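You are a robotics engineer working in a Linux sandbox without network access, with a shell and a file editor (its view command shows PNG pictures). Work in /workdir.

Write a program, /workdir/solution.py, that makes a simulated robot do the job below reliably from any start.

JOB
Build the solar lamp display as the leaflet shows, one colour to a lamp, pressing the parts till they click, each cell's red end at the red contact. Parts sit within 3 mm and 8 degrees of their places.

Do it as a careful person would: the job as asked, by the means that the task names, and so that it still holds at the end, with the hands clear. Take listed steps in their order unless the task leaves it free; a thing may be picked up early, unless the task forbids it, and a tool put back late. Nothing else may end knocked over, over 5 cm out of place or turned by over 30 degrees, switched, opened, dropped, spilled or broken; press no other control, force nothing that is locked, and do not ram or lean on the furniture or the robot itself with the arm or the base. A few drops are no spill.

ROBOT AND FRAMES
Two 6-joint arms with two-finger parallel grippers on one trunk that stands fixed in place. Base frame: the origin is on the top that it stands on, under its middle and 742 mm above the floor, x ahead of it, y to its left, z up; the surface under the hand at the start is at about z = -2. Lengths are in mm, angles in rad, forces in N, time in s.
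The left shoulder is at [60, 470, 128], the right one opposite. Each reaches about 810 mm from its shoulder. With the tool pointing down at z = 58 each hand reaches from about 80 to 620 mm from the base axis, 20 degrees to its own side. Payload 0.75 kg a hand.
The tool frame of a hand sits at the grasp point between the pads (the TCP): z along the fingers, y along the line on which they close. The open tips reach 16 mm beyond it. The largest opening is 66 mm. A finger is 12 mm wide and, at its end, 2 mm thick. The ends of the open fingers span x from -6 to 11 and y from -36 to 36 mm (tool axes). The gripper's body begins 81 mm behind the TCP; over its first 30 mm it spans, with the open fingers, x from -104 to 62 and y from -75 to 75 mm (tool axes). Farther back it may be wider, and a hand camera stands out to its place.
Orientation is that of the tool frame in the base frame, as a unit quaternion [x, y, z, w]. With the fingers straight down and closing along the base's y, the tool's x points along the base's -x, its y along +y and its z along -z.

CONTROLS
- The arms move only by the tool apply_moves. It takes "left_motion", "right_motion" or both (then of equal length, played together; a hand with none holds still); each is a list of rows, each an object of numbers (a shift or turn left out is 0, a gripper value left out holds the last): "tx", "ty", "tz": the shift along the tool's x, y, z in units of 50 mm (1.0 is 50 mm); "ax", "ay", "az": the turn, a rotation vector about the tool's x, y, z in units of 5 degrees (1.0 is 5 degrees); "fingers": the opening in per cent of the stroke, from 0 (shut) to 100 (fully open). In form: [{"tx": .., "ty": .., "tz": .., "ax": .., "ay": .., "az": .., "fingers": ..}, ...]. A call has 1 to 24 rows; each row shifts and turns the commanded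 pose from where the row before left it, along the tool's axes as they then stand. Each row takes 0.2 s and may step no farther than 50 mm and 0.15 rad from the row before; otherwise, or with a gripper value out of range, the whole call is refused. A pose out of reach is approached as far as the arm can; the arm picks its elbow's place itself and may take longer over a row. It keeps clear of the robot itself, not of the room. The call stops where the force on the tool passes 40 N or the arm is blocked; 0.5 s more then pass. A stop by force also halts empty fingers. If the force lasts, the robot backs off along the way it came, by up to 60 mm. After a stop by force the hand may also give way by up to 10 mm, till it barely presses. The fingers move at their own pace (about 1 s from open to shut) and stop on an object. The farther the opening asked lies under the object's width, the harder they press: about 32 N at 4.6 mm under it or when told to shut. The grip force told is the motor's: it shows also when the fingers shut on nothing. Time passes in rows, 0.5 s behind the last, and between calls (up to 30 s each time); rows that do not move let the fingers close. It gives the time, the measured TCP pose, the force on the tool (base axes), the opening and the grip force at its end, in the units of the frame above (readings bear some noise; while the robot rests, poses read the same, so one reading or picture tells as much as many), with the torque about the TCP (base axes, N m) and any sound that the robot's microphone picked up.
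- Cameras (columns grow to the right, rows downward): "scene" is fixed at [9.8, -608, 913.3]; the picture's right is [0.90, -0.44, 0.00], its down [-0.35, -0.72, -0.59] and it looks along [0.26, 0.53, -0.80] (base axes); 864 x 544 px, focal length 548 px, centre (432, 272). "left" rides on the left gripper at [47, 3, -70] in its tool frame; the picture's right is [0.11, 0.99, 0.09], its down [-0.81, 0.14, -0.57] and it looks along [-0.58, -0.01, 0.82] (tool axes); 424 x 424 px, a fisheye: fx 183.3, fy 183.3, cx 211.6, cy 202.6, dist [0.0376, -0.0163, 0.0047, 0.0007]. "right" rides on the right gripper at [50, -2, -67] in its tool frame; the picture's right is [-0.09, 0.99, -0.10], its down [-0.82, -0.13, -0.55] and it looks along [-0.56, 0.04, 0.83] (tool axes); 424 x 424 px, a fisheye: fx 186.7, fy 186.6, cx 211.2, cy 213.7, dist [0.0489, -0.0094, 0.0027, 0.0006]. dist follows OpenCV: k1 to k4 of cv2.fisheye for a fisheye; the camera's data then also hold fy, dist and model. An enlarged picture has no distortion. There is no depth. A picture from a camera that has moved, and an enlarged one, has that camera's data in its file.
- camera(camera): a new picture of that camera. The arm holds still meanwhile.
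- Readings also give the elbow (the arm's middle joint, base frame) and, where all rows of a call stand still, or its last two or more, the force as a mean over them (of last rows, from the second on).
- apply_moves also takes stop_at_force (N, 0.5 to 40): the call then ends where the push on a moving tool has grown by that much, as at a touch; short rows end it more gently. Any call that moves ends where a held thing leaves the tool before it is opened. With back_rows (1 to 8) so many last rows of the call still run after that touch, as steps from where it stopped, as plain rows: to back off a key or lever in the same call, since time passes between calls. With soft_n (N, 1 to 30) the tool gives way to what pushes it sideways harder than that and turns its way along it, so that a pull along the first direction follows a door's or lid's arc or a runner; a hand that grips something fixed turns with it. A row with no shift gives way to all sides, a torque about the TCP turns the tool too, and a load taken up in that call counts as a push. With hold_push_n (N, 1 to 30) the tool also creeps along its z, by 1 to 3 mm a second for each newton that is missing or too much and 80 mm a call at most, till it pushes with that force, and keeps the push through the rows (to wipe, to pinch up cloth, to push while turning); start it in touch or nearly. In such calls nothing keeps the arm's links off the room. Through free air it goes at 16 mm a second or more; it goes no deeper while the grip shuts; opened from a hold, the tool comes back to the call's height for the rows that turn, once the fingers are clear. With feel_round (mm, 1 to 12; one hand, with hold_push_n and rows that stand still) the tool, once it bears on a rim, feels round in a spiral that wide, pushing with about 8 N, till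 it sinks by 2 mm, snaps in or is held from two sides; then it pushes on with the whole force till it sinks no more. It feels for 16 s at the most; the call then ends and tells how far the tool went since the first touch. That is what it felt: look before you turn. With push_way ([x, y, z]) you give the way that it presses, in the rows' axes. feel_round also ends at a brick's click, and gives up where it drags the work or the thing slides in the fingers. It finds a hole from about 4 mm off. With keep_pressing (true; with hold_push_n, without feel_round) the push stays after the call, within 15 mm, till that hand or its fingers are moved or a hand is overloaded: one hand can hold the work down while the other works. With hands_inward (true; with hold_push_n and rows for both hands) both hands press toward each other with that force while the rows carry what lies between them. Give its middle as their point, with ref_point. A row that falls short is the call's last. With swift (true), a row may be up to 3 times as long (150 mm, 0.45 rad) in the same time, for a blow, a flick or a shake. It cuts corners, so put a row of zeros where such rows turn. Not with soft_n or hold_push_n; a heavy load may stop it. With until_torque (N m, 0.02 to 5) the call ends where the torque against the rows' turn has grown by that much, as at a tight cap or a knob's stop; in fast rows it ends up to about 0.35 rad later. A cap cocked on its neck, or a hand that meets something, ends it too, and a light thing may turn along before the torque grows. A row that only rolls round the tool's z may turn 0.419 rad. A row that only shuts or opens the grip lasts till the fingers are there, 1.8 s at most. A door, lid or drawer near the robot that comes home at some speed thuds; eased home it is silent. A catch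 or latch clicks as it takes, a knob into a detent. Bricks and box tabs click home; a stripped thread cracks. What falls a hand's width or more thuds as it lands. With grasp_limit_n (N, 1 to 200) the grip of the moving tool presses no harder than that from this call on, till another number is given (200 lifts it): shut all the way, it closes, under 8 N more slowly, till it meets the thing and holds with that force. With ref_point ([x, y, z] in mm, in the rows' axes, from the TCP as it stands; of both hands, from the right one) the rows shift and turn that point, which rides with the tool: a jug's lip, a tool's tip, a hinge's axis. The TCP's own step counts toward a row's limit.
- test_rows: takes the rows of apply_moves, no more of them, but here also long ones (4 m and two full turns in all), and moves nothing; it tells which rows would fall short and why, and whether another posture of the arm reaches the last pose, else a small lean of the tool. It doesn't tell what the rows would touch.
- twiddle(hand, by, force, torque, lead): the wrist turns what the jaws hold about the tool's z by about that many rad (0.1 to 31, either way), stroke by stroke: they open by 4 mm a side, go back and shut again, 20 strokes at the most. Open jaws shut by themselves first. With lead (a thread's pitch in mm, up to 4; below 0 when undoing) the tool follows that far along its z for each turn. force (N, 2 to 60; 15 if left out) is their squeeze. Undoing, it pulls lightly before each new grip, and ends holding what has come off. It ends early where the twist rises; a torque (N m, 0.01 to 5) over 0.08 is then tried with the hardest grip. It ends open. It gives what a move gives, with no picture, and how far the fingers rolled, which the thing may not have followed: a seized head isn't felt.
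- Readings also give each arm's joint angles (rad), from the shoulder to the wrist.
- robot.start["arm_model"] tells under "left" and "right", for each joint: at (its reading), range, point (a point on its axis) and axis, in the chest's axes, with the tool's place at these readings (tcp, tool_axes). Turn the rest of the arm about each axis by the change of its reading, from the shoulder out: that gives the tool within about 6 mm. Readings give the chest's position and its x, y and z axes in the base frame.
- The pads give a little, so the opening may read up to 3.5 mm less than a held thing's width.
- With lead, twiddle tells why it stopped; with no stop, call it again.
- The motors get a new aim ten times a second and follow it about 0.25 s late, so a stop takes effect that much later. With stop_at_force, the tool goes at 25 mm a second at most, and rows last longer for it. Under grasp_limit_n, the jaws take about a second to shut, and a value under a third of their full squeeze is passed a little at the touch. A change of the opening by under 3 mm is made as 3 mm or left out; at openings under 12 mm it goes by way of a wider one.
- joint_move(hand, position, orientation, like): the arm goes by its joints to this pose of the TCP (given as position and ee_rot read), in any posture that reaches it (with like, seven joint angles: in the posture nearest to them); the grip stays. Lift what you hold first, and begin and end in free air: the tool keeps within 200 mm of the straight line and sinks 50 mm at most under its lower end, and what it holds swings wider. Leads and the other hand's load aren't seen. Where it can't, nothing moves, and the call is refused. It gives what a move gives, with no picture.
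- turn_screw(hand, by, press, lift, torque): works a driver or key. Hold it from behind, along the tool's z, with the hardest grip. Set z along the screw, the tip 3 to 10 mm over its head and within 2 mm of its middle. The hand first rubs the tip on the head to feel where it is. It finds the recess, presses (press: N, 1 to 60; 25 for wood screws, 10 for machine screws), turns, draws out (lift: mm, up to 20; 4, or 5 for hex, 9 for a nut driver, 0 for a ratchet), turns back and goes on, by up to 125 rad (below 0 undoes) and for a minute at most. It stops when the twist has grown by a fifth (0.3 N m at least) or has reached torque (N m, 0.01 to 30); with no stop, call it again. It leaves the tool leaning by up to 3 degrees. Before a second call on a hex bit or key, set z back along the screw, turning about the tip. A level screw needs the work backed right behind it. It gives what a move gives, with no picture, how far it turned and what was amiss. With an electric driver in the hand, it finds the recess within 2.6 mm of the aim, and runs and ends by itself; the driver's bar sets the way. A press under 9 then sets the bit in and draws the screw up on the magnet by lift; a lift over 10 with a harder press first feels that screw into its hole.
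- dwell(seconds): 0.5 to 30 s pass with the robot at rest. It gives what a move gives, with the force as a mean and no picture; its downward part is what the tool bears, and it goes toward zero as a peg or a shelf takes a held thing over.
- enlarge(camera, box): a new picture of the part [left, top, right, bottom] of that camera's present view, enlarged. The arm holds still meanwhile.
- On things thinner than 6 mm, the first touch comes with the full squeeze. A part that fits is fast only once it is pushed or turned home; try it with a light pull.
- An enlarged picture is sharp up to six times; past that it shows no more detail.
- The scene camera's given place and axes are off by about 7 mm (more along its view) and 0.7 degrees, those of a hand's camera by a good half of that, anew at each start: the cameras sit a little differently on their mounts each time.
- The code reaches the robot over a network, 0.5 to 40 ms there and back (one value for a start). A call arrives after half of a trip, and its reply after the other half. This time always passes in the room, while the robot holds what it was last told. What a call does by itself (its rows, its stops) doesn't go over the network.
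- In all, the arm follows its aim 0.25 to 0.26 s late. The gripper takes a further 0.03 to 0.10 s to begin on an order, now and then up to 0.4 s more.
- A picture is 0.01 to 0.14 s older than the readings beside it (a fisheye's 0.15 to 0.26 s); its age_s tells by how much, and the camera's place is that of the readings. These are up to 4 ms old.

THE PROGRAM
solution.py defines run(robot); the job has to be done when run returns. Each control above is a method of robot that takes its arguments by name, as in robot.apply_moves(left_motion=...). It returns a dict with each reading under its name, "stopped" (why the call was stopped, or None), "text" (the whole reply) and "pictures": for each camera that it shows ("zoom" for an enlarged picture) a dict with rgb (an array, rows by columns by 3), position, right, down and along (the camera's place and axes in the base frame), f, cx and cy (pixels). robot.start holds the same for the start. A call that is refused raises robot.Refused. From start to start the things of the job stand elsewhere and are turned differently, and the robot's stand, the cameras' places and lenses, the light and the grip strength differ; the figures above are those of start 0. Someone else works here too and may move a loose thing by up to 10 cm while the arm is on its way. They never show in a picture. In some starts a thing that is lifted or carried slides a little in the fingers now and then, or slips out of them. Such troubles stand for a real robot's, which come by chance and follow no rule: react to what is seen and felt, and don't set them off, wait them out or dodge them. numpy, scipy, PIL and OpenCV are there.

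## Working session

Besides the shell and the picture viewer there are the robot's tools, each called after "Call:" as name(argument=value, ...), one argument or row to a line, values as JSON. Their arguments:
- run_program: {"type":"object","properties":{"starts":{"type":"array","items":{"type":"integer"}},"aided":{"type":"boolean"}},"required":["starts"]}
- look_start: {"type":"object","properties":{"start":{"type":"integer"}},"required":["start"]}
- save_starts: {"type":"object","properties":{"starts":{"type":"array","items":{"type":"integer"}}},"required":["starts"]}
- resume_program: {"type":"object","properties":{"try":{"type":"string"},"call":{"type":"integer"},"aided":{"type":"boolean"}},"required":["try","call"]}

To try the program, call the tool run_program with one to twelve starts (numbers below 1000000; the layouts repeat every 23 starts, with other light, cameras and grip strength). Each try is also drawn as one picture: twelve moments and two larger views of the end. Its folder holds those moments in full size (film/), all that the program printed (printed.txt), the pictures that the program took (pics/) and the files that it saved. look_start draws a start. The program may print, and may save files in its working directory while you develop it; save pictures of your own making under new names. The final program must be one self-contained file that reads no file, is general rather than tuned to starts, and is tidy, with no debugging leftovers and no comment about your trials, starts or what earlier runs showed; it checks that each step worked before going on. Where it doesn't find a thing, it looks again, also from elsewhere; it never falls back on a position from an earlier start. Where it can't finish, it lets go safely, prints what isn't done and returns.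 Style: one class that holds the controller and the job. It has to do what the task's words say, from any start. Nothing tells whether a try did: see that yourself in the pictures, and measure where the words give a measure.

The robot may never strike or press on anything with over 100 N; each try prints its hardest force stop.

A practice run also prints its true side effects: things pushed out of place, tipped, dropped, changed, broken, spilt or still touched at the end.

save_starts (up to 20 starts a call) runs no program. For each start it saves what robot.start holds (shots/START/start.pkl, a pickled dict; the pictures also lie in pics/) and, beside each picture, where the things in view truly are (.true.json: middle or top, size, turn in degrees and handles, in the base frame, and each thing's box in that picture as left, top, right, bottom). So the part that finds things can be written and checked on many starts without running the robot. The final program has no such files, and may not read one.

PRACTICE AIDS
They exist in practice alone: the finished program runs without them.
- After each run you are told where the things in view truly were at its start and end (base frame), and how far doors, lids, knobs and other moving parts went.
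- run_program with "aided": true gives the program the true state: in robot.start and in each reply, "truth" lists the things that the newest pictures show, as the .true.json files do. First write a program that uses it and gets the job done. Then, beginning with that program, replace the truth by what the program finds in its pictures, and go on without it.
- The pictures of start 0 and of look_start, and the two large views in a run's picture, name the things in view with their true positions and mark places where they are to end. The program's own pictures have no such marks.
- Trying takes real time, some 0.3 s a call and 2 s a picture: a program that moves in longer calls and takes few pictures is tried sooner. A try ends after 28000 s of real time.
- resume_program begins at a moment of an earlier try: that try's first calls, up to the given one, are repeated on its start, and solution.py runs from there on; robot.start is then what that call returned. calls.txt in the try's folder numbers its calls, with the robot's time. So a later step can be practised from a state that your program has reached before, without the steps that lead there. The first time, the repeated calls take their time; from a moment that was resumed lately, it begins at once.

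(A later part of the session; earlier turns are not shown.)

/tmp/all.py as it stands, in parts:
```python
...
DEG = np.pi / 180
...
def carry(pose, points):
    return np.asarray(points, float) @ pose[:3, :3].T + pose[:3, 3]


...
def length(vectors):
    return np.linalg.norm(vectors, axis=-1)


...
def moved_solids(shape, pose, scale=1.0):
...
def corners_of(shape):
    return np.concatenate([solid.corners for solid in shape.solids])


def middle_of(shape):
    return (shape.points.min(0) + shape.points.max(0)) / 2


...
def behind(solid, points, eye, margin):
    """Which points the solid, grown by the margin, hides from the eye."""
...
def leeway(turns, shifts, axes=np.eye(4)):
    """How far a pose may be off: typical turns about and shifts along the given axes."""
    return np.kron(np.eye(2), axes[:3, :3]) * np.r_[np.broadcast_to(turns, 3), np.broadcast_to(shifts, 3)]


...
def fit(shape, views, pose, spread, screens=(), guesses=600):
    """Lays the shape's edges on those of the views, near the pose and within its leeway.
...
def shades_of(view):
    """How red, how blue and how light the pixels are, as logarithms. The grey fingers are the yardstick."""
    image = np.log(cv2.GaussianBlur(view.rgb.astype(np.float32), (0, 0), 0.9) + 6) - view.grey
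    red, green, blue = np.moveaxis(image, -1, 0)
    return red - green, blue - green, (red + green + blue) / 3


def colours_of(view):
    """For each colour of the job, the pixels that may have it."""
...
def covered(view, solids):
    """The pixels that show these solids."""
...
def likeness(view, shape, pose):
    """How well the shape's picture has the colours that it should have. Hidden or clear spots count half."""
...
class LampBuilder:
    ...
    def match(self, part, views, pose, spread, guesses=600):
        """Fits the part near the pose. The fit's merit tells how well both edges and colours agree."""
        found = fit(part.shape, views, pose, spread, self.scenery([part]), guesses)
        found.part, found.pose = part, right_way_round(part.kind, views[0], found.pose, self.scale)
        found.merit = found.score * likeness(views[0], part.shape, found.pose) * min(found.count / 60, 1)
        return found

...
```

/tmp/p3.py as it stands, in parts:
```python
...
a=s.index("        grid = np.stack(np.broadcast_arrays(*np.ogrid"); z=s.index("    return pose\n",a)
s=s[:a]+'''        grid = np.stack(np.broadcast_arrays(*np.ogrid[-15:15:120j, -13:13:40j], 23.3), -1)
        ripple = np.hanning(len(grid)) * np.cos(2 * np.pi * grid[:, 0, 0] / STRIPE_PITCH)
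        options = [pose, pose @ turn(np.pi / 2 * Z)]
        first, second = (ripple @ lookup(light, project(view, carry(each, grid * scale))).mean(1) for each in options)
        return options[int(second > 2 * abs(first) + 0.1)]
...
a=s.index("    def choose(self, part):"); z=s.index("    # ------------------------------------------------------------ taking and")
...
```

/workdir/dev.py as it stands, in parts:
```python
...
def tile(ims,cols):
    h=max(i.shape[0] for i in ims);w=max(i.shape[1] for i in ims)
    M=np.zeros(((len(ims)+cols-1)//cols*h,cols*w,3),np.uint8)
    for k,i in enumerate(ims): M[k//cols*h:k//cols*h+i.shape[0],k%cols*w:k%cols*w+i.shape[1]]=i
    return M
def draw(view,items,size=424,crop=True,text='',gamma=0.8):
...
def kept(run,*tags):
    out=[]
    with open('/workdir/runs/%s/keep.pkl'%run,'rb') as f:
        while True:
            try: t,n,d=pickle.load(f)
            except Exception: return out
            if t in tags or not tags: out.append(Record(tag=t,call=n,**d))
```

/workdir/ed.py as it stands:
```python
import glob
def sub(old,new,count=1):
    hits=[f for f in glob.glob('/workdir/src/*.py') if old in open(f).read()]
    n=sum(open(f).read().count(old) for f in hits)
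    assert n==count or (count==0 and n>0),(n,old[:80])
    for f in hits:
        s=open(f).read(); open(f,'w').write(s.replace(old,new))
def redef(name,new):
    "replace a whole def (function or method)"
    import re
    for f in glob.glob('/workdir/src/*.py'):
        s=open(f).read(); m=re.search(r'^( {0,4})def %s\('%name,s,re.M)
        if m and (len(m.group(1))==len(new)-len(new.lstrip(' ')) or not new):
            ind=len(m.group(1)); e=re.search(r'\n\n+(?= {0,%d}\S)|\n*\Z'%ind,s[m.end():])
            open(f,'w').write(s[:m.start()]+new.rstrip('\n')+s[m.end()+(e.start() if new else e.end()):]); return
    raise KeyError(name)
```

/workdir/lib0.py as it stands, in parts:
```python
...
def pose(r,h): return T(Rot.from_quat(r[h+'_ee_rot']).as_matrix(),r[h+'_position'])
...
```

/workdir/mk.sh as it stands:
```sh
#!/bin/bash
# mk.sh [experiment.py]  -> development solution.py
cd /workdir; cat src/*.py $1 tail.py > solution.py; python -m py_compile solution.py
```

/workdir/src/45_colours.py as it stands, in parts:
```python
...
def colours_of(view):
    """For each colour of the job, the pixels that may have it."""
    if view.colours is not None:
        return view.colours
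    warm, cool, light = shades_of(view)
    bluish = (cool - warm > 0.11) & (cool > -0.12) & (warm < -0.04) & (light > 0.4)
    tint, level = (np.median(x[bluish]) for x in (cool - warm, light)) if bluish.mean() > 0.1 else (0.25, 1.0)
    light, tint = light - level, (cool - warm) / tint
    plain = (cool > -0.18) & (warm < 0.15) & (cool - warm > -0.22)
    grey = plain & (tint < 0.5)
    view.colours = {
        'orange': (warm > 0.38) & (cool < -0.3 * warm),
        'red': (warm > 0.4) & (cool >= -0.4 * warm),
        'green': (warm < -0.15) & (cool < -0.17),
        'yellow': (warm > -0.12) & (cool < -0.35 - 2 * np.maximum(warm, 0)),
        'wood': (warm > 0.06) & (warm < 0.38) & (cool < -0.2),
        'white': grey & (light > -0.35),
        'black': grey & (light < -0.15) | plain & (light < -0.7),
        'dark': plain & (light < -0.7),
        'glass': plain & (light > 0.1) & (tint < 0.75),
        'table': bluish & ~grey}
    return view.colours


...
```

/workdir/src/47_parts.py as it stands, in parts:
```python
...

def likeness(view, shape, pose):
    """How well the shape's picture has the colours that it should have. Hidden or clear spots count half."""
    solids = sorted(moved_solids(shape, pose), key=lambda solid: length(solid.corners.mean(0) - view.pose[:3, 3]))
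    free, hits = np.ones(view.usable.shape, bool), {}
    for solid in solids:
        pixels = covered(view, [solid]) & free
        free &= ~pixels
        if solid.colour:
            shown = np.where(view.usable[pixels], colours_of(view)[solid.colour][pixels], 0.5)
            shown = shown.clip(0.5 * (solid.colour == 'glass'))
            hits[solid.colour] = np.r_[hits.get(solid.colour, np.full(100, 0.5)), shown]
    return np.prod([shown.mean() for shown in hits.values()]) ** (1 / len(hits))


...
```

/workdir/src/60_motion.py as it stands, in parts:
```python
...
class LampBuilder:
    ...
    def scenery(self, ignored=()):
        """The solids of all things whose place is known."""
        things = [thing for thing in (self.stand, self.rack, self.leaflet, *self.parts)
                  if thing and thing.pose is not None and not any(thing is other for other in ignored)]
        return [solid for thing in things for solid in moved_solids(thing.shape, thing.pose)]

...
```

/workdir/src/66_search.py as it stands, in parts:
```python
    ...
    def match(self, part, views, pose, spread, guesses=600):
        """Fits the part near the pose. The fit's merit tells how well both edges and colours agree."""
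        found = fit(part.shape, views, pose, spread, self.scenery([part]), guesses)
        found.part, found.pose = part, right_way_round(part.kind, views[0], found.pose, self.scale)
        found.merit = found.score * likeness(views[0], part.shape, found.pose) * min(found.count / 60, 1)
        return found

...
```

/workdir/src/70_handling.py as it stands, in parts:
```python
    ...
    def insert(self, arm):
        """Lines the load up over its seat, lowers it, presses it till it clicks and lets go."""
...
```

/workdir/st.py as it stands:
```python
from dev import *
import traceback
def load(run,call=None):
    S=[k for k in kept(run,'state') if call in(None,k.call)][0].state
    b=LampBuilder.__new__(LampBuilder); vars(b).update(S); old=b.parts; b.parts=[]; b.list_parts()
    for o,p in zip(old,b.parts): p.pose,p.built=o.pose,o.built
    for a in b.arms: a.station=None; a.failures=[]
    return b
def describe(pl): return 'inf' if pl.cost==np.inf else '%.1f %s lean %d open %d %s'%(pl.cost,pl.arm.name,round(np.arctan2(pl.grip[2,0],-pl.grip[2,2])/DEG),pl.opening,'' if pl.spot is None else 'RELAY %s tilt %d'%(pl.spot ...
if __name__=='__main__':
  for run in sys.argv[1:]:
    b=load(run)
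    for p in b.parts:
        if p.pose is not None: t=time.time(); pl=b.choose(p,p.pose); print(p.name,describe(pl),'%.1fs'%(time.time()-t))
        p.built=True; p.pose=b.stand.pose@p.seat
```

```bash
cd /workdir && export OPENBLAS_NUM_THREADS=1 && cat > /tmp/c1.py <<'E'
import sys; sys.path.insert(0,'/workdir')
from st import *
ims=[]
for run,calls,hue in (('022_start1',(345,355,381,393),'black'),('022_start2',(154,157,166,169),'orange')):
    b=load(run)
    for k in kept(run,'pick','second'):
        if k.call in calls:
            p=[p for p in b.parts if p.name==k.part][0]; v=k.view
            f=b.match(p,[v],k.pose,leeway(1*DEG,1)); w,c,l=shades_of(v); m=covered(v,moved_solids(p.shape,f.pose))&v.usable
            print(k.call,round(f.score,2),round(f.merit,2),v.grey,[np.percentile(x[m],[10,50,90]) for x in (w,c,l)],colours_of(v)['table'].mean().round(2))
            ims.append(draw(v,[(p.shape,f.pose)],300,False)); M=np.dstack([colours_of(v)[h]*255 for h in ('table',hue,'red')]).astype(np.uint8); ims.append(cv2.resize(M,ims[-1].shape[1::-1]))
cv2.imwrite('v/a.png',tile(ims,4))
E
python /tmp/c1.py
```

```text
345 0.66 0.26 [3.93 3.91 3.89] [array([-0.05,  0.06,  0.53]), array([-1.12, -0.11,  0.03]), array([-0.21,  0.33,  0.88])] 0.47
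355 0.65 0.22 [3.93 3.91 3.89] [array([-0.04,  0.06,  0.65]), array([-1.12, -0.14,  0.03]), array([-0.15,  0.48,  0.88])] 0.4
381 0.61 0.18 [3.93 3.91 3.89] [array([-0.03,  0.06,  0.79]), array([-1.12, -0.2 ,  0.03]), array([-0.33,  0.46,  0.7 ])] 0.31
393 0.71 0.59 [3.97 3.93 3.91] [array([-0.04,  0.03,  0.11]), array([-0.17, -0.04,  0.04]), array([-0.11, -0.07,  0.29])] 0.33
154 0.71 0.31 [3.83 3.87 3.81] [array([0.52, 0.56, 0.64]), array([-0.65, -0.54, -0.43]), array([0.39, 0.8 , 0.9 ])] 0.71
157 0.7 0.23 [3.83 3.87 3.81] [array([0.53, 0.59, 0.66]), array([-0.71, -0.64, -0.41]), array([0.44, 0.84, 0.93])] 0.72
166 0.71 0.29 [3.83 3.87 3.81] [array([0.53, 0.57, 0.65]), array([-0.68, -0.56, -0.44]), array([0.43, 0.85, 0.94])] 0.72
169 0.72 0.33 [3.83 3.87 3.81] [array([0.5 , 0.53, 0.62]), array([-0.63, -0.49, -0.39]), array([0.46, 0.95, 1.03])] 0.7
```

View /workdir/v/a.png

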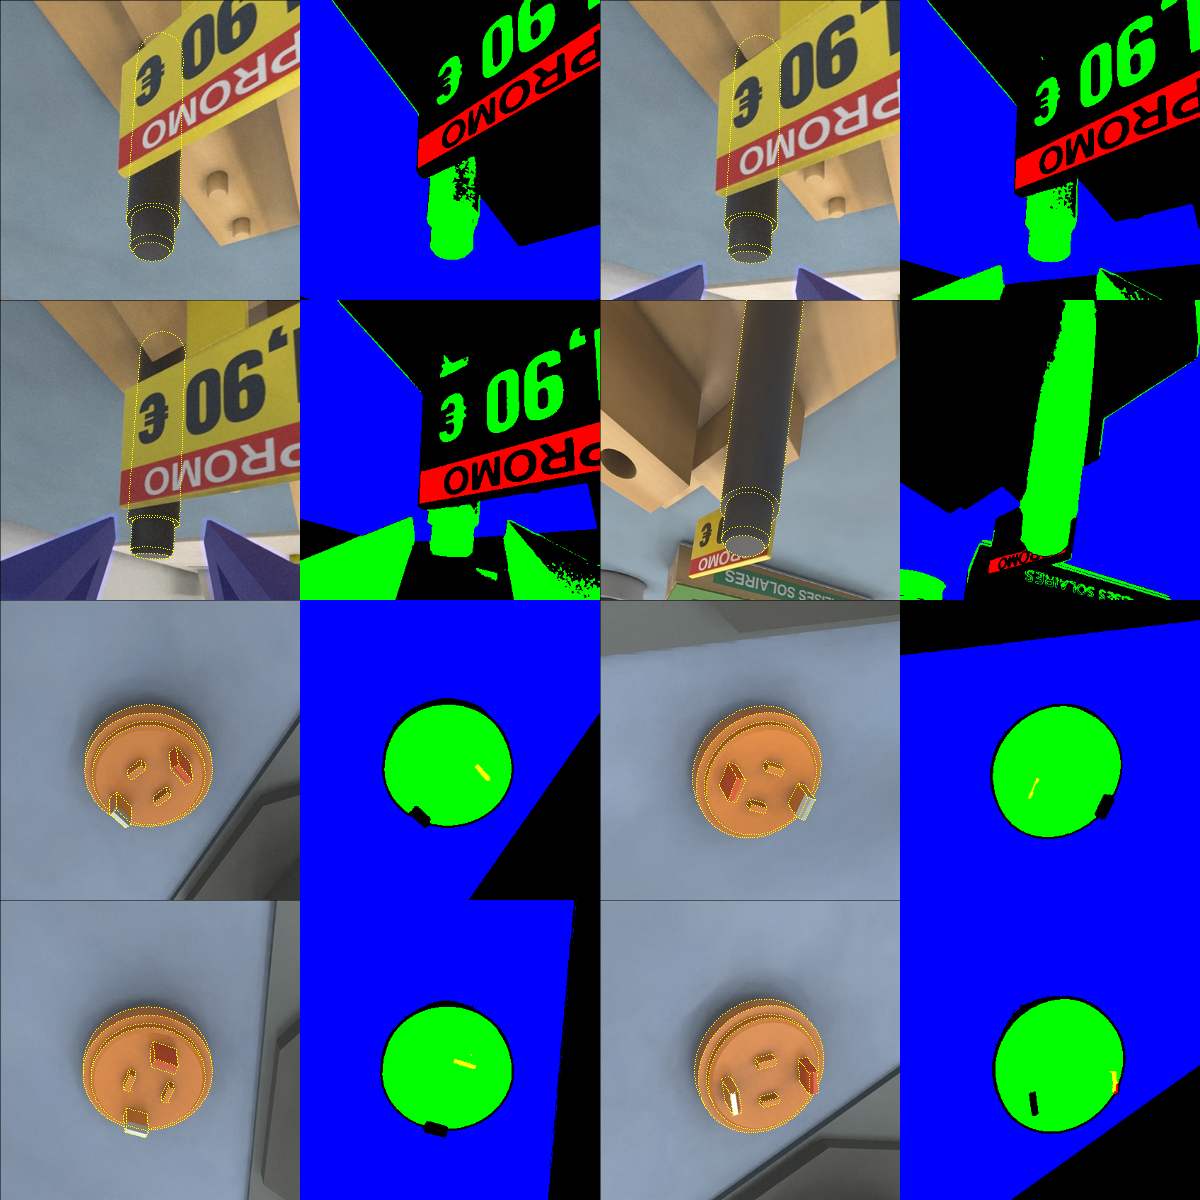

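```bash
cd /workdir && export OPENBLAS_NUM_THREADS=1 && python - <<'E'
from ed import *
redef('likeness','''def likeness(view, shape, pose, screens):
    """How well the shape's picture has the colours that it should have. Hidden or clear spots count half."""
    eye, inner = view.pose[:3, 3], carry(pose, (corners_of(shape) + middle_of(shape)) / 2)
    seen = view.usable & ~covered(view, [solid for solid in screens if behind(solid, inner, eye, 0).any()])
    free, hits = np.ones(seen.shape, bool), {}
    for solid in sorted(moved_solids(shape, pose), key=lambda solid: length(solid.corners.mean(0) - eye)):
        pixels = covered(view, [solid]) & free
        free &= ~pixels
        if solid.colour:
            shown = np.where(seen[pixels], colours_of(view)[solid.colour][pixels], 0.5)
            shown = shown.clip(0.5 * (solid.colour == 'glass'))
            hits[solid.colour] = np.r_[hits.get(solid.colour, np.full(100, 0.5)), shown]
    return np.prod([shown.mean() for shown in hits.values()]) ** (1 / len(hits))
''')
sub('''        found = fit(part.shape, views, pose, spread, self.scenery([part]), guesses)
''','''        screens = self.scenery([part])
        found = fit(part.shape, views, pose, spread, screens, guesses)
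''')
sub("likeness(views[0], part.shape, found.pose)","likeness(views[0], part.shape, found.pose, screens)")
E
cat > /tmp/c2.py <<'E'
import sys; sys.path.insert(0,'/workdir')
from st import *
for run in ('022_start1','022_start2','022_start3','022_start5'):
    b=load(run); seen={}
    for k in kept(run,'pick','second'):
        p=[p for p in b.parts if p.name==k.part][0]; v=k.view
        if p.kind not in('head','cell') or seen.setdefault(p.name,[]).append(1) or len(seen[p.name])>2: continue
        w,c,l=shades_of(v); free=v.usable.copy(); out=[]
        for s in sorted(moved_solids(p.shape,k.pose),key=lambda s:length(s.corners.mean(0)-v.pose[:3,3])):
            m=covered(v,[s])&free; free&=~m
            if s.colour in('red','green') and m.any(): out.append('%s %.2f w%s c%s'%(s.colour,colours_of(v)[s.colour][m].mean(),*[np.percentile(x[m],[15,50,85]) for x in (w,c)]))
        print(run[-1],k.call,p.name[:1],p.kind,*sorted(out)[::-1])
E
python /tmp/c2.py
```

```text
1 529 o head red 0.93 w[0.68 1.15 1.25] c[0.07 0.09 0.11]
1 533 o head red 0.92 w[0.67 1.15 1.27] c[0.02 0.07 0.1 ]
1 562 w head red 0.91 w[0.6  1.06 1.21] c[0.04 0.06 0.09]
1 566 w head red 0.90 w[0.62 1.06 1.22] c[0.04 0.07 0.1 ]
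1 595 b head red 0.96 w[0.71 1.06 1.25] c[0.06 0.09 0.13]
1 599 b head red 0.93 w[0.61 0.98 1.12] c[0.06 0.1  0.13]
1 629 o cell red 0.95 w[0.69 1.   1.14] c[-0.26 -0.18  0.02] green 0.96 w[-0.76 -0.61 -0.5 ] c[-0.54 -0.46 -0.37]
1 635 o cell red 0.96 w[0.66 0.82 1.01] c[-0.2  -0.09 -0.  ] green 0.94 w[-0.66 -0.55 -0.39] c[-0.49 -0.42 -0.28]
1 672 w cell red 0.97 w[0.78 0.9  1.17] c[-0.24 -0.13 -0.03] green 0.94 w[-0.76 -0.67 -0.58] c[-0.54 -0.49 -0.39]
1 676 w cell red 0.96 w[0.7  0.81 0.95] c[-0.21 -0.08 -0.02] green 0.89 w[-0.66 -0.59 -0.47] c[-0.5  -0.47 -0.25]
1 715 b cell red 0.95 w[0.94 1.13 1.24] c[-0.3  -0.24 -0.13] green 0.94 w[-0.79 -0.71 -0.53] c[-0.56 -0.52 -0.39]
1 726 b cell red 0.96 w[0.94 1.13 1.24] c[-0.3  -0.24 -0.13] green 0.94 w[-0.79 -0.7  -0.53] c[-0.56 -0.52 -0.39]
2 86 o cell red 0.27 w[0.25 0.84 1.1 ] c[-0.53 -0.42 -0.25] green 0.69 w[-0.62 -0.46  0.16] c[-0.54 -0.46 -0.34]
2 89 o cell red 0.36 w[0.76 1.   1.23] c[-0.57 -0.48 -0.33] green 0.92 w[-0.74 -0.63 -0.37] c[-0.53 -0.48 -0.4 ]
2 143 w head red 0.71 w[0.24 0.59 0.84] c[-0.27 -0.18 -0.07]
2 154 o head red 0.16 w[0.6  0.91 1.03] c[-0.54 -0.5  -0.36]
2 157 o head red 0.08 w[0.68 0.99 1.04] c[-0.63 -0.54 -0.44]
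2 715 w head red 0.78 w[0.24 0.58 0.8 ] c[-0.24 -0.16 -0.07]
2 754 b head red 0.90 w[0.59 0.9  0.94] c[-0.34 -0.29 -0.01]
2 762 b head red 0.88 w[0.49 0.79 0.86] c[-0.28 -0.22  0.01]
2 861 w cell red 0.91 w[0.89 1.   1.13] c[-0.4  -0.3  -0.23] green 0.96 w[-0.73 -0.66 -0.56] c[-0.49 -0.45 -0.38]
2 865 w cell red 0.93 w[0.75 0.89 1.03] c[-0.33 -0.25 -0.17] green 0.94 w[-0.66 -0.61 -0.51] c[-0.46 -0.43 -0.33]
2 927 b cell red 0.83 w[0.82 1.11 1.18] c[-0.46 -0.38 -0.16] green 0.95 w[-0.76 -0.68 -0.56] c[-0.51 -0.47 -0.38]
2 933 b cell red 0.89 w[0.74 1.02 1.14] c[-0.41 -0.33 -0.12] green 0.95 w[-0.68 -0.62 -0.49] c[-0.47 -0.44 -0.31]
3 149 w head red 0.88 w[0.46 0.9  0.97] c[0.04 0.06 0.07]
3 498 o head red 0.99 w[0.81 0.97 1.07] c[-0.12  0.02  0.07]
3 503 o head red 0.96 w[0.76 0.92 1.05] c[-0.11  0.04  0.08]
3 541 w head red 0.89 w[0.47 0.71 0.97] c[0.01 0.04 0.07]
3 577 b head red 0.95 w[0.59 0.84 0.92] c[0.04 0.06 0.09]
3 581 b head red 0.93 w[0.55 0.78 0.9 ] c[0.04 0.06 0.08]
3 615 o cell red 0.97 w[0.74 0.99 1.08] c[-0.11 -0.06 -0.01] green 0.96 w[-0.65 -0.6  -0.45] c[-0.48 -0.44 -0.32]
3 621 o cell red 0.97 w[0.67 0.89 1.01] c[-0.09 -0.04  0.  ] green 0.94 w[-0.58 -0.54 -0.45] c[-0.46 -0.41 -0.3 ]
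3 648 w cell red 0.94 w[0.68 1.07 1.16] c[-0.12 -0.09  0.04] green 0.95 w[-0.68 -0.61 -0.5 ] c[-0.49 -0.45 -0.36]
3 654 w cell red 0.94 w[0.61 1.05 1.15] c[-0.11 -0.08  0.06] green 0.94 w[-0.63 -0.56 -0.45] c[-0.47 -0.42 -0.3 ]
3 684 b cell red 0.89 w[0.84 1.02 1.13] c[-0.29 -0.18 -0.1 ] green 0.92 w[-0.59 -0.54 -0.34] c[-0.52 -0.48 -0.42]
3 689 b cell red 0.91 w[0.72 0.9  0.97] c[-0.26 -0.18 -0.07] green 0.89 w[-0.49 -0.43 -0.23] c[-0.49 -0.44 -0.37]
```

```bash
cd /workdir && export OPENBLAS_NUM_THREADS=1 && ls runs | tr '\n' ' ' && cat > /tmp/c3.py <<'E'
import sys; sys.path.insert(0,'/workdir')
from st import *
done=set()
for run in sorted(os.listdir('runs'))[::-1]:
    if run[4:] in done or not os.path.exists('runs/%s/keep.pkl'%run): continue
    K=[k for k in kept(run,'seed') if k.hues==('orange',)]
    if not K: continue
    done.add(run[4:]); W=[];C=[]
    for k in K:
        w,c,l=shades_of(k.view); m=(w>0.38)&k.view.usable&(c<-0.3*w); W+=list(w[m]); C+=list(c[m])
    print(run,np.percentile(W,[10,50,90]),np.percentile(np.array(C)/W,[10,50,90]))
E
python /tmp/c3.py
```

```text
002_start1 003_start0 004_start0 005_start0 005_start23 006_start0 007_start0 008_start0 009_start0 010_start0 011_start0 011_start1 012_start0 013_start2 013_start3 014_start2 014_start3 015_start0 015_start1 015_start10 015_start3 015_start4 015_start5 015_start6 015_start8 016_start10 016_start4 017_start4 018_start0 018_start4 019_start4 020_start4 021_start4 022_start1 022_start2 022_start3 022_start5 023_start0 022_start5 [0.52 0.6  0.68] [-0.95 -0.6  -0.49]
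022_start3 [0.5  0.59 0.66] [-0.72 -0.6  -0.41]
022_start2 [0.53 0.59 0.71] [-1.12 -0.98 -0.54]
022_start1 [0.56 0.65 0.72] [-1.02 -0.61 -0.46]
018_start4 [0.48 0.56 0.64] [-1.03 -0.76 -0.53]
018_start0 [0.49 0.57 0.64] [-0.73 -0.62 -0.49]
016_start10 [0.54 0.61 0.67] [-0.6  -0.49 -0.37]Traceback (most recent call last):
  File "/tmp/c3.py", line 6, in <module>
    K=[k for k in kept(run,'seed') if k.hues==('orange',)]
                                      ^^^^^^
AttributeError: 'types.SimpleNamespace' object has no attribute 'hues'
```

```bash
cd /workdir && export OPENBLAS_NUM_THREADS=1 && python - <<'E'
from ed import *
sub("'red': (warm > 0.4) & (cool >= -0.4 * warm),","'red': (warm > 0.4) & (cool > -0.4 * warm) | (warm > 0.8),")
E
./mk.sh && python st.py 022_start1 022_start5 022_start2 | paste - - - | column -t -s$'\t' | cut -c1-200
```

```text
bash: column: command not found
```

```bash
cd /workdir && export OPENBLAS_NUM_THREADS=1 && python st.py 022_start1 022_start5 022_start2 | awk '$3>3.5 || $3=="inf"'
```

```text
orange cell 5.4 left lean -70 open 20  1.1s
white cell 3.8 left lean 50 open 28  0.2s
black cell 5.2 left lean -100 open 28 RELAY [120.   -87.07   4.2 ] tilt 90 4.4s
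white spike 8.1 left lean -75 open 32 RELAY [201.18 136.69   0.89] tilt 83 3.4s
black head 5.2 right lean -35 open 66 RELAY [160.  -20.   -4.4] tilt 0 4.4s
orange cell 5.9 left lean 100 open 30 RELAY [172.53 -12.94   3.07] tilt 90 3.9s
white cell 5.4 left lean 110 open 22  1.9s
price sign 5.1 left lean 65 open 20 RELAY [375.89 186.73   5.06] tilt 1 1.0s
```

Call:
run_program(
  starts=[0,1,4,5,6,7],
  aided=true,
)

```text
start 0: the program ran to its end; ended at 1430 s after 987 calls; force stops 0; side effects: none; picture: runs/024_start0/film.png
truly, at the start (base frame, mm): lamp display stand middle [273.0, 41.0, 28.0], turned -91.0 degrees; price sign middle [303.0, 313.0, 53.0], turned -2.0 degrees; black lamp spike middle [391.0, 90.0, 9.0], turned -46.0 degrees; black lamp tube middle [328.0, 384.0, 59.0], turned -12.0 degrees; black lamp lens middle [530.0, -300.0, 28.0], turned 98.0 degrees; black lamp head middle [493.0, -377.0, 13.0], turned -159.0 degrees; rechargeable cell middle [204.0, 454.0, 14.0], turned 94.0 degrees; black lamp lid middle [285.0, -464.0, 10.0], turned 173.0 degrees; white lamp spike middle [411.0, 493.0, 10.0], turned -56.0 degrees; white lamp tube middle [452.0, 270.0, 10.0], turned 50.0 degrees; white lamp lens middle [381.0, 3.0, 28.0], turned -98.0 degrees; white lamp head middle [28.0, -330.0, 13.0], turned 35.0 degrees; rechargeable cell middle [233.0, 326.0, 14.0], turned -36.0 degrees; white lamp lid middle [380.0, -222.0, 10.0], turned -132.0 degrees; orange lamp spike middle [196.0, 355.0, 16.0], turned -83.0 degrees; orange lamp tube middle [369.0, 200.0, 10.0], turned -84.0 degrees
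truly, at the end (base frame, mm): lamp display stand middle [273.0, 41.0, 28.0], turned -91.0 degrees; price sign middle [271.0, -100.0, 74.0], turned 89.0 degrees; black lamp tube middle [274.0, 171.0, 117.0], turned -13.0 degrees; black lamp lens middle [274.0, 171.0, 185.0], turned -165.0 degrees; black lamp head middle [274.0, 171.0, 223.0], turned -91.0 degrees; rechargeable cell middle [274.0, 171.0, 233.0], turned -91.0 degrees; black lamp lid middle [274.0, 171.0, 233.0], turned 90.0 degrees; white lamp tube middle [273.0, 77.0, 108.0], turned 30.0 degrees; white lamp lens middle [273.0, 77.0, 166.0], turned -121.0 degrees; white lamp head middle [273.0, 77.0, 204.0], turned -91.0 degrees; rechargeable cell middle [273.0, 77.0, 215.0], turned -91.0 degrees; white lamp lid middle [273.0, 77.0, 215.0], turned 90.0 degrees; orange lamp spike middle [272.0, -16.0, 48.0], turned -117.0 degrees; orange lamp tube middle [272.0, -16.0, 98.0], turned 167.0 degrees; orange lamp lens middle [272.0, -16.0, 148.0], turned -178.0 degrees; orange lamp head middle [272.0, -16.0, 185.0], turned -91.0 degrees
Trying again: the black cell is not in the fingers.
The display is built.

start 1: the program ran to its end; ended at 1312 s after 947 calls; force stops 1, the hardest at 44 N; side effects: none; picture: runs/024_start1/film.png
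truly, at the start (base frame, mm): lamp display stand middle [288.0, -109.0, 26.0], turned 124.0 degrees; price sign middle [372.0, 141.0, 48.0], turned 6.0 degrees; black lamp spike middle [333.0, 67.0, 8.0], turned 92.0 degrees; black lamp tube middle [403.0, 173.0, 53.0], turned 157.0 degrees; black lamp lens middle [390.0, -659.0, 26.0], turned 148.0 degrees; black lamp head middle [477.0, -465.0, 12.0], turned -45.0 degrees; rechargeable cell middle [125.0, 355.0, 5.0], turned -35.0 degrees; black lamp lid middle [369.0, -351.0, 9.0], turned -75.0 degrees; white lamp spike middle [482.0, 246.0, 8.0], turned 62.0 degrees; white lamp tube middle [373.0, 404.0, 9.0], turned -49.0 degrees; white lamp lens middle [273.0, -583.0, 26.0], turned -175.0 degrees; white lamp head middle [289.0, -360.0, 12.0], turned -156.0 degrees; rechargeable cell middle [214.0, 254.0, 5.0], turned 69.0 degrees; white lamp lid middle [581.0, -500.0, 9.0], turned 70.0 degrees; orange lamp spike middle [249.0, 356.0, 8.0], turned 126.0 degrees; orange lamp tube middle [198.0, 97.0, 9.0], turned 130.0 degrees
truly, at the end (base frame, mm): lamp display stand middle [288.0, -109.0, 26.0], turned 124.0 degrees; price sign middle [218.0, -4.0, 67.0], turned -56.0 degrees; black lamp lens middle [353.0, -205.0, 166.0], turned -135.0 degrees; black lamp head middle [353.0, -205.0, 200.0], turned 124.0 degrees; black lamp lid middle [353.0, -205.0, 209.0], turned -56.0 degrees; white lamp lens middle [306.0, -136.0, 149.0], turned -124.0 degrees; white lamp head middle [306.0, -136.0, 183.0], turned 124.0 degrees; white lamp lid middle [306.0, -136.0, 192.0], turned 123.0 degrees; orange lamp spike middle [260.0, -66.0, 43.0], turned 75.0 degrees; orange lamp tube middle [260.0, -66.0, 88.0],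 turned 49.0 degrees; orange lamp lens middle [260.0, -66.0, 132.0], turned 1.0 degrees; orange lamp head middle [260.0, -66.0, 166.0], turned 123.0 degrees; orange lamp lid middle [260.0, -66.0, 176.0], turned 124.0 degrees
Trying again: the fingers did not get round the black tube.
Trying again: the orange lens did not go into its seat.
Trying again: the orange lens has slid in the fingers.
The display is built.

start 4: the program ran to its end; ended at 1366 s after 967 calls; force stops 0; side effects: none; picture: runs/024_start4/film.png
truly, at the start (base frame, mm): lamp display stand middle [319.0, 8.0, 25.0], turned -88.0 degrees; price sign middle [368.0, 246.0, 49.0], turned 0.0 degrees; black lamp spike middle [473.0, 198.0, 5.0], turned -93.0 degrees; black lamp tube middle [408.0, 302.0, 54.0], turned 145.0 degrees; black lamp lens middle [132.0, -219.0, 25.0], turned -145.0 degrees; black lamp head middle [517.0, -165.0, 10.0], turned 158.0 degrees; rechargeable cell middle [114.0, 322.0, 3.0], turned 17.0 degrees; black lamp lid middle [288.0, -466.0, 7.0], turned 10.0 degrees; white lamp spike middle [474.0, 298.0, 5.0], turned 65.0 degrees; white lamp tube middle [404.0, 492.0, 7.0], turned -50.0 degrees; white lamp lens middle [322.0, -283.0, 25.0], turned -31.0 degrees; white lamp head middle [135.0, -319.0, 10.0], turned 132.0 degrees; rechargeable cell middle [67.0, 248.0, 3.0], turned -115.0 degrees; white lamp lid middle [420.0, -529.0, 7.0], turned -94.0 degrees; orange lamp spike middle [282.0, 482.0, 5.0], turned 8.0 degrees; orange lamp tube middle [455.0, 99.0, 7.0], turned -131.0 degrees
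truly, at the end (base frame, mm): lamp display stand middle [319.0, 8.0, 25.0], turned -88.0 degrees; price sign middle [325.0, -128.0, 69.0], turned -87.0 degrees; black lamp tube middle [314.0, 134.0, 111.0], turned 127.0 degrees; black lamp lens middle [314.0, 134.0, 177.0], turned -27.0 degrees; black lamp head middle [314.0, 134.0, 213.0], turned -88.0 degrees; rechargeable cell middle [318.0, 43.0, 206.0], turned -88.0 degrees; black lamp lid middle [314.0, 134.0, 224.0], turned -88.0 degrees; white lamp tube middle [318.0, 43.0, 102.0], turned 175.0 degrees; white lamp lens middle [318.0, 43.0, 158.0], turned -127.0 degrees; white lamp head middle [318.0, 43.0, 195.0], turned -88.0 degrees; rechargeable cell middle [322.0, -47.0, 187.0], turned -88.0 degrees; white lamp lid middle [318.0, 43.0, 206.0], turned 93.0 degrees; orange lamp spike middle [322.0, -47.0, 44.0], turned -161.0 degrees; orange lamp tube middle [322.0, -47.0, 93.0], turned 179.0 degrees; orange lamp lens middle [322.0, -47.0, 140.0], turned 108.0 degrees; orange lamp head middle [322.0, -47.0, 177.0], turned -88.0 degrees
Trying again: the orange lens is not where it was.
Trying again: the price sign did not go into its seat.
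The display is built.

start 5: the program ran to its end; ended at 1225 s after 909 calls; force stops 0; side effects: none; picture: runs/024_start5/film.png
truly, at the start (base frame, mm): lamp display stand middle [348.0, 32.0, 22.0], turned -171.0 degrees; price sign middle [373.0, 233.0, 45.0], turned -3.0 degrees; black lamp spike middle [456.0, 417.0, 8.0], turned -23.0 degrees; black lamp tube middle [389.0, 273.0, 50.0], turned -124.0 degrees; black lamp lens middle [199.0, -436.0, 22.0], turned 166.0 degrees; black lamp head middle [347.0, -290.0, 7.0], turned -121.0 degrees; rechargeable cell middle [159.0, 316.0, 0.0], turned -1.0 degrees; black lamp lid middle [98.0, -106.0, 4.0], turned -67.0 degrees; white lamp spike middle [508.0, 282.0, 3.0], turned 44.0 degrees; white lamp tube middle [603.0, 305.0, 4.0], turned -124.0 degrees; white lamp lens middle [481.0, -165.0, 22.0], turned 37.0 degrees; white lamp head middle [166.0, -289.0, 7.0], turned 100.0 degrees; rechargeable cell middle [97.0, 194.0, 0.0], turned -50.0 degrees; white lamp lid middle [234.0, -240.0, 4.0], turned 152.0 degrees; orange lamp spike middle [420.0, 163.0, 3.0], turned 52.0 degrees; orange lamp tube middle [79.0, 285.0, 4.0], turned -118.0 degrees
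truly, at the end (base frame, mm): lamp display stand middle [348.0, 34.0, 22.0], turned -170.0 degrees; price sign middle [217.0, 10.0, 65.0], turned 10.0 degrees; black lamp tube middle [469.0, 55.0, 106.0], turned -90.0 degrees; black lamp lens middle [469.0, 55.0, 170.0], turned 75.0 degrees; black lamp head middle [469.0, 55.0, 206.0], turned -171.0 degrees; black lamp lid middle [469.0, 55.0, 217.0], turned -170.0 degrees; white lamp tube middle [382.0, 40.0, 97.0], turned 33.0 degrees; white lamp lens middle [382.0, 40.0, 152.0], turned 49.0 degrees; white lamp head middle [382.0, 40.0, 189.0], turned -170.0 degrees; white lamp lid middle [382.0, 40.0, 199.0], turned 10.0 degrees; orange lamp spike middle [294.0, 24.0, 41.0], turned 84.0 degrees; orange lamp tube middle [294.0, 24.0, 88.0], turned 56.0 degrees; orange lamp lens middle [294.0, 24.0, 135.0], turned -110.0 degrees; orange lamp head middle [294.0, 24.0, 171.0], turned -170.0 degrees; orange lamp lid middle [294.0, 24.0, 181.0], turned -170.0 degrees; lamp parts rack middle [357.0, 325.0, 23.0], turned -93.0 degrees
Trying again: the white lens is not where it was.
Trying again: the black cell is not in the fingers.
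Trying again: the black cell is not in the fingers.
The display is built.

start 6: the program ran to its end; ended at 1421 s after 1013 calls; force stops 0; side effects: none; picture: runs/024_start6/film.png
truly, at the start (base frame, mm): lamp display stand middle [378.0, -86.0, 26.0], turned 61.0 degrees; price sign middle [388.0, 161.0, 50.0], turned 1.0 degrees; black lamp spike middle [320.0, 149.0, 14.0], turned -37.0 degrees; black lamp tube middle [406.0, 203.0, 56.0], turned 75.0 degrees; black lamp lens middle [582.0, -538.0, 26.0], turned -124.0 degrees; black lamp head middle [124.0, -324.0, 11.0], turned 38.0 degrees; rechargeable cell middle [216.0, 475.0, 4.0], turned -177.0 degrees; black lamp lid middle [412.0, -546.0, 8.0], turned 112.0 degrees; white lamp spike middle [191.0, -14.0, 6.0], turned 57.0 degrees; white lamp tube middle [84.0, 247.0, 8.0], turned -131.0 degrees; white lamp lens middle [461.0, -284.0, 26.0], turned 106.0 degrees; white lamp head middle [244.0, -337.0, 11.0], turned -62.0 degrees; rechargeable cell middle [306.0, 264.0, 12.0], turned 9.0 degrees; white lamp lid middle [327.0, -400.0, 8.0], turned -89.0 degrees; orange lamp spike middle [488.0, 308.0, 7.0], turned -176.0 degrees; orange lamp tube middle [149.0, 102.0, 8.0], turned 101.0 degrees
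truly, at the end (base frame, mm): lamp display stand middle [378.0, -86.0, 26.0], turned 61.0 degrees; price sign middle [445.0, 34.0, 71.0], turned -120.0 degrees; black lamp tube middle [316.0, -197.0, 113.0], turned 162.0 degrees; black lamp lens middle [316.0, -197.0, 179.0], turned -68.0 degrees; black lamp head middle [316.0, -197.0, 216.0], turned 61.0 degrees; black lamp lid middle [316.0, -197.0, 227.0], turned -119.0 degrees; white lamp tube middle [361.0, -117.0, 104.0], turned 151.0 degrees; white lamp lens middle [361.0, -117.0, 161.0], turned 132.0 degrees; white lamp head middle [361.0, -117.0, 198.0], turned 61.0 degrees; white lamp lid middle [361.0, -117.0, 208.0], turned 61.0 degrees; orange lamp spike middle [406.0, -38.0, 46.0], turned 148.0 degrees; orange lamp tube middle [406.0, -38.0, 94.0], turned -178.0 degrees; orange lamp lens middle [406.0, -38.0, 142.0], turned -74.0 degrees; orange lamp head middle [406.0, -38.0, 179.0], turned 61.0 degrees; orange lamp lid middle [406.0, -38.0, 190.0], turned -119.0 degrees
Trying again: the price sign did not go into its seat.
The display is built.

start 7: the program ran to its end; ended at 1466 s after 1003 calls; force stops 0; side effects: none; picture: runs/024_start7/film.png
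truly, at the start (base frame, mm): lamp display stand middle [310.0, -24.0, 24.0], turned 1.0 degrees; price sign middle [319.0, 179.0, 48.0], turned 1.0 degrees; black lamp spike middle [305.0, 96.0, 5.0], turned -177.0 degrees; black lamp tube middle [364.0, 209.0, 53.0], turned 24.0 degrees; black lamp lens middle [479.0, -328.0, 24.0], turned 123.0 degrees; black lamp head middle [333.0, -542.0, 10.0], turned -149.0 degrees; rechargeable cell middle [236.0, 331.0, 10.0], turned -113.0 degrees; black lamp lid middle [187.0, -201.0, 7.0], turned 11.0 degrees; white lamp spike middle [408.0, 155.0, 5.0], turned 3.0 degrees; white lamp tube middle [110.0, 258.0, 6.0], turned 84.0 degrees; white lamp lens middle [382.0, -307.0, 24.0], turned 57.0 degrees; white lamp head middle [602.0, -321.0, 10.0], turned -157.0 degrees; rechargeable cell middle [168.0, 250.0, 2.0], turned -68.0 degrees; white lamp lid middle [370.0, -227.0, 7.0], turned 116.0 degrees; orange lamp spike middle [443.0, 294.0, 5.0], turned 155.0 degrees; orange lamp tube middle [489.0, 141.0, 6.0], turned 93.0 degrees
truly, at the end (base frame, mm): lamp display stand middle [310.0, -24.0, 24.0], turned 1.0 degrees; price sign middle [523.0, 296.0, 40.0], turned 60.0 degrees; black lamp tube middle [184.0, -25.0, 110.0], turned 61.0 degrees; black lamp lens middle [184.0, -25.0, 176.0], turned -169.0 degrees; black lamp head middle [184.0, -25.0, 213.0], turned 1.0 degrees; rechargeable cell middle [184.0, -25.0, 223.0], turned 0.0 degrees; black lamp lid middle [184.0, -25.0, 223.0], turned -179.0 degrees; white lamp tube middle [275.0, -24.0, 101.0], turned 61.0 degrees; white lamp lens middle [275.0, -24.0, 158.0], turned 120.0 degrees; white lamp head middle [275.0, -24.0, 195.0], turned 1.0 degrees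; rechargeable cell middle [366.0, -23.0, 187.0], turned 1.0 degrees; white lamp lid middle [275.0, -24.0, 205.0], turned 0.0 degrees; orange lamp tube middle [366.0, -23.0, 92.0], turned 149.0 degrees; orange lamp lens middle [366.0, -23.0, 140.0], turned -46.0 degrees; orange lamp head middle [366.0, -23.0, 177.0], turned 0.0 degrees; rechargeable cell middle [275.0, -24.0, 205.0], turned 0.0 degrees
Trying again: the white cell is not seen at its seat.
Trying again: no free way for the right arm.
Trying again: no free way for the right arm.
Trying again: no free way for the right arm.
Trying again: no free way for the right arm.
Trying again: no free way for the left arm.
Trying again: no free way for the left arm.
Trying again: no free way for the left arm.
Trying again: no free way for the left arm.
Trying again: no free way for the left arm.
Trying again: no free way for the left arm.
Trying again: no free way for the left arm.
Trying again: no free way for the left arm.
Trying again: no free way for the left arm.
Trying again: no free way for the left arm.
Trying again: no free way for the left arm.
Trying again: no free way for the left arm.
Trying again: no free way for the left arm.
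Trying again: no free way for the left arm.
Trying again: no free way for the left arm.
Trying again: no free way for the left arm.
Trying again: no free way for the left arm.
Trying again: no free way for the left arm.
Stopping: the price sign could not be seated.
Not done: price sign.
```

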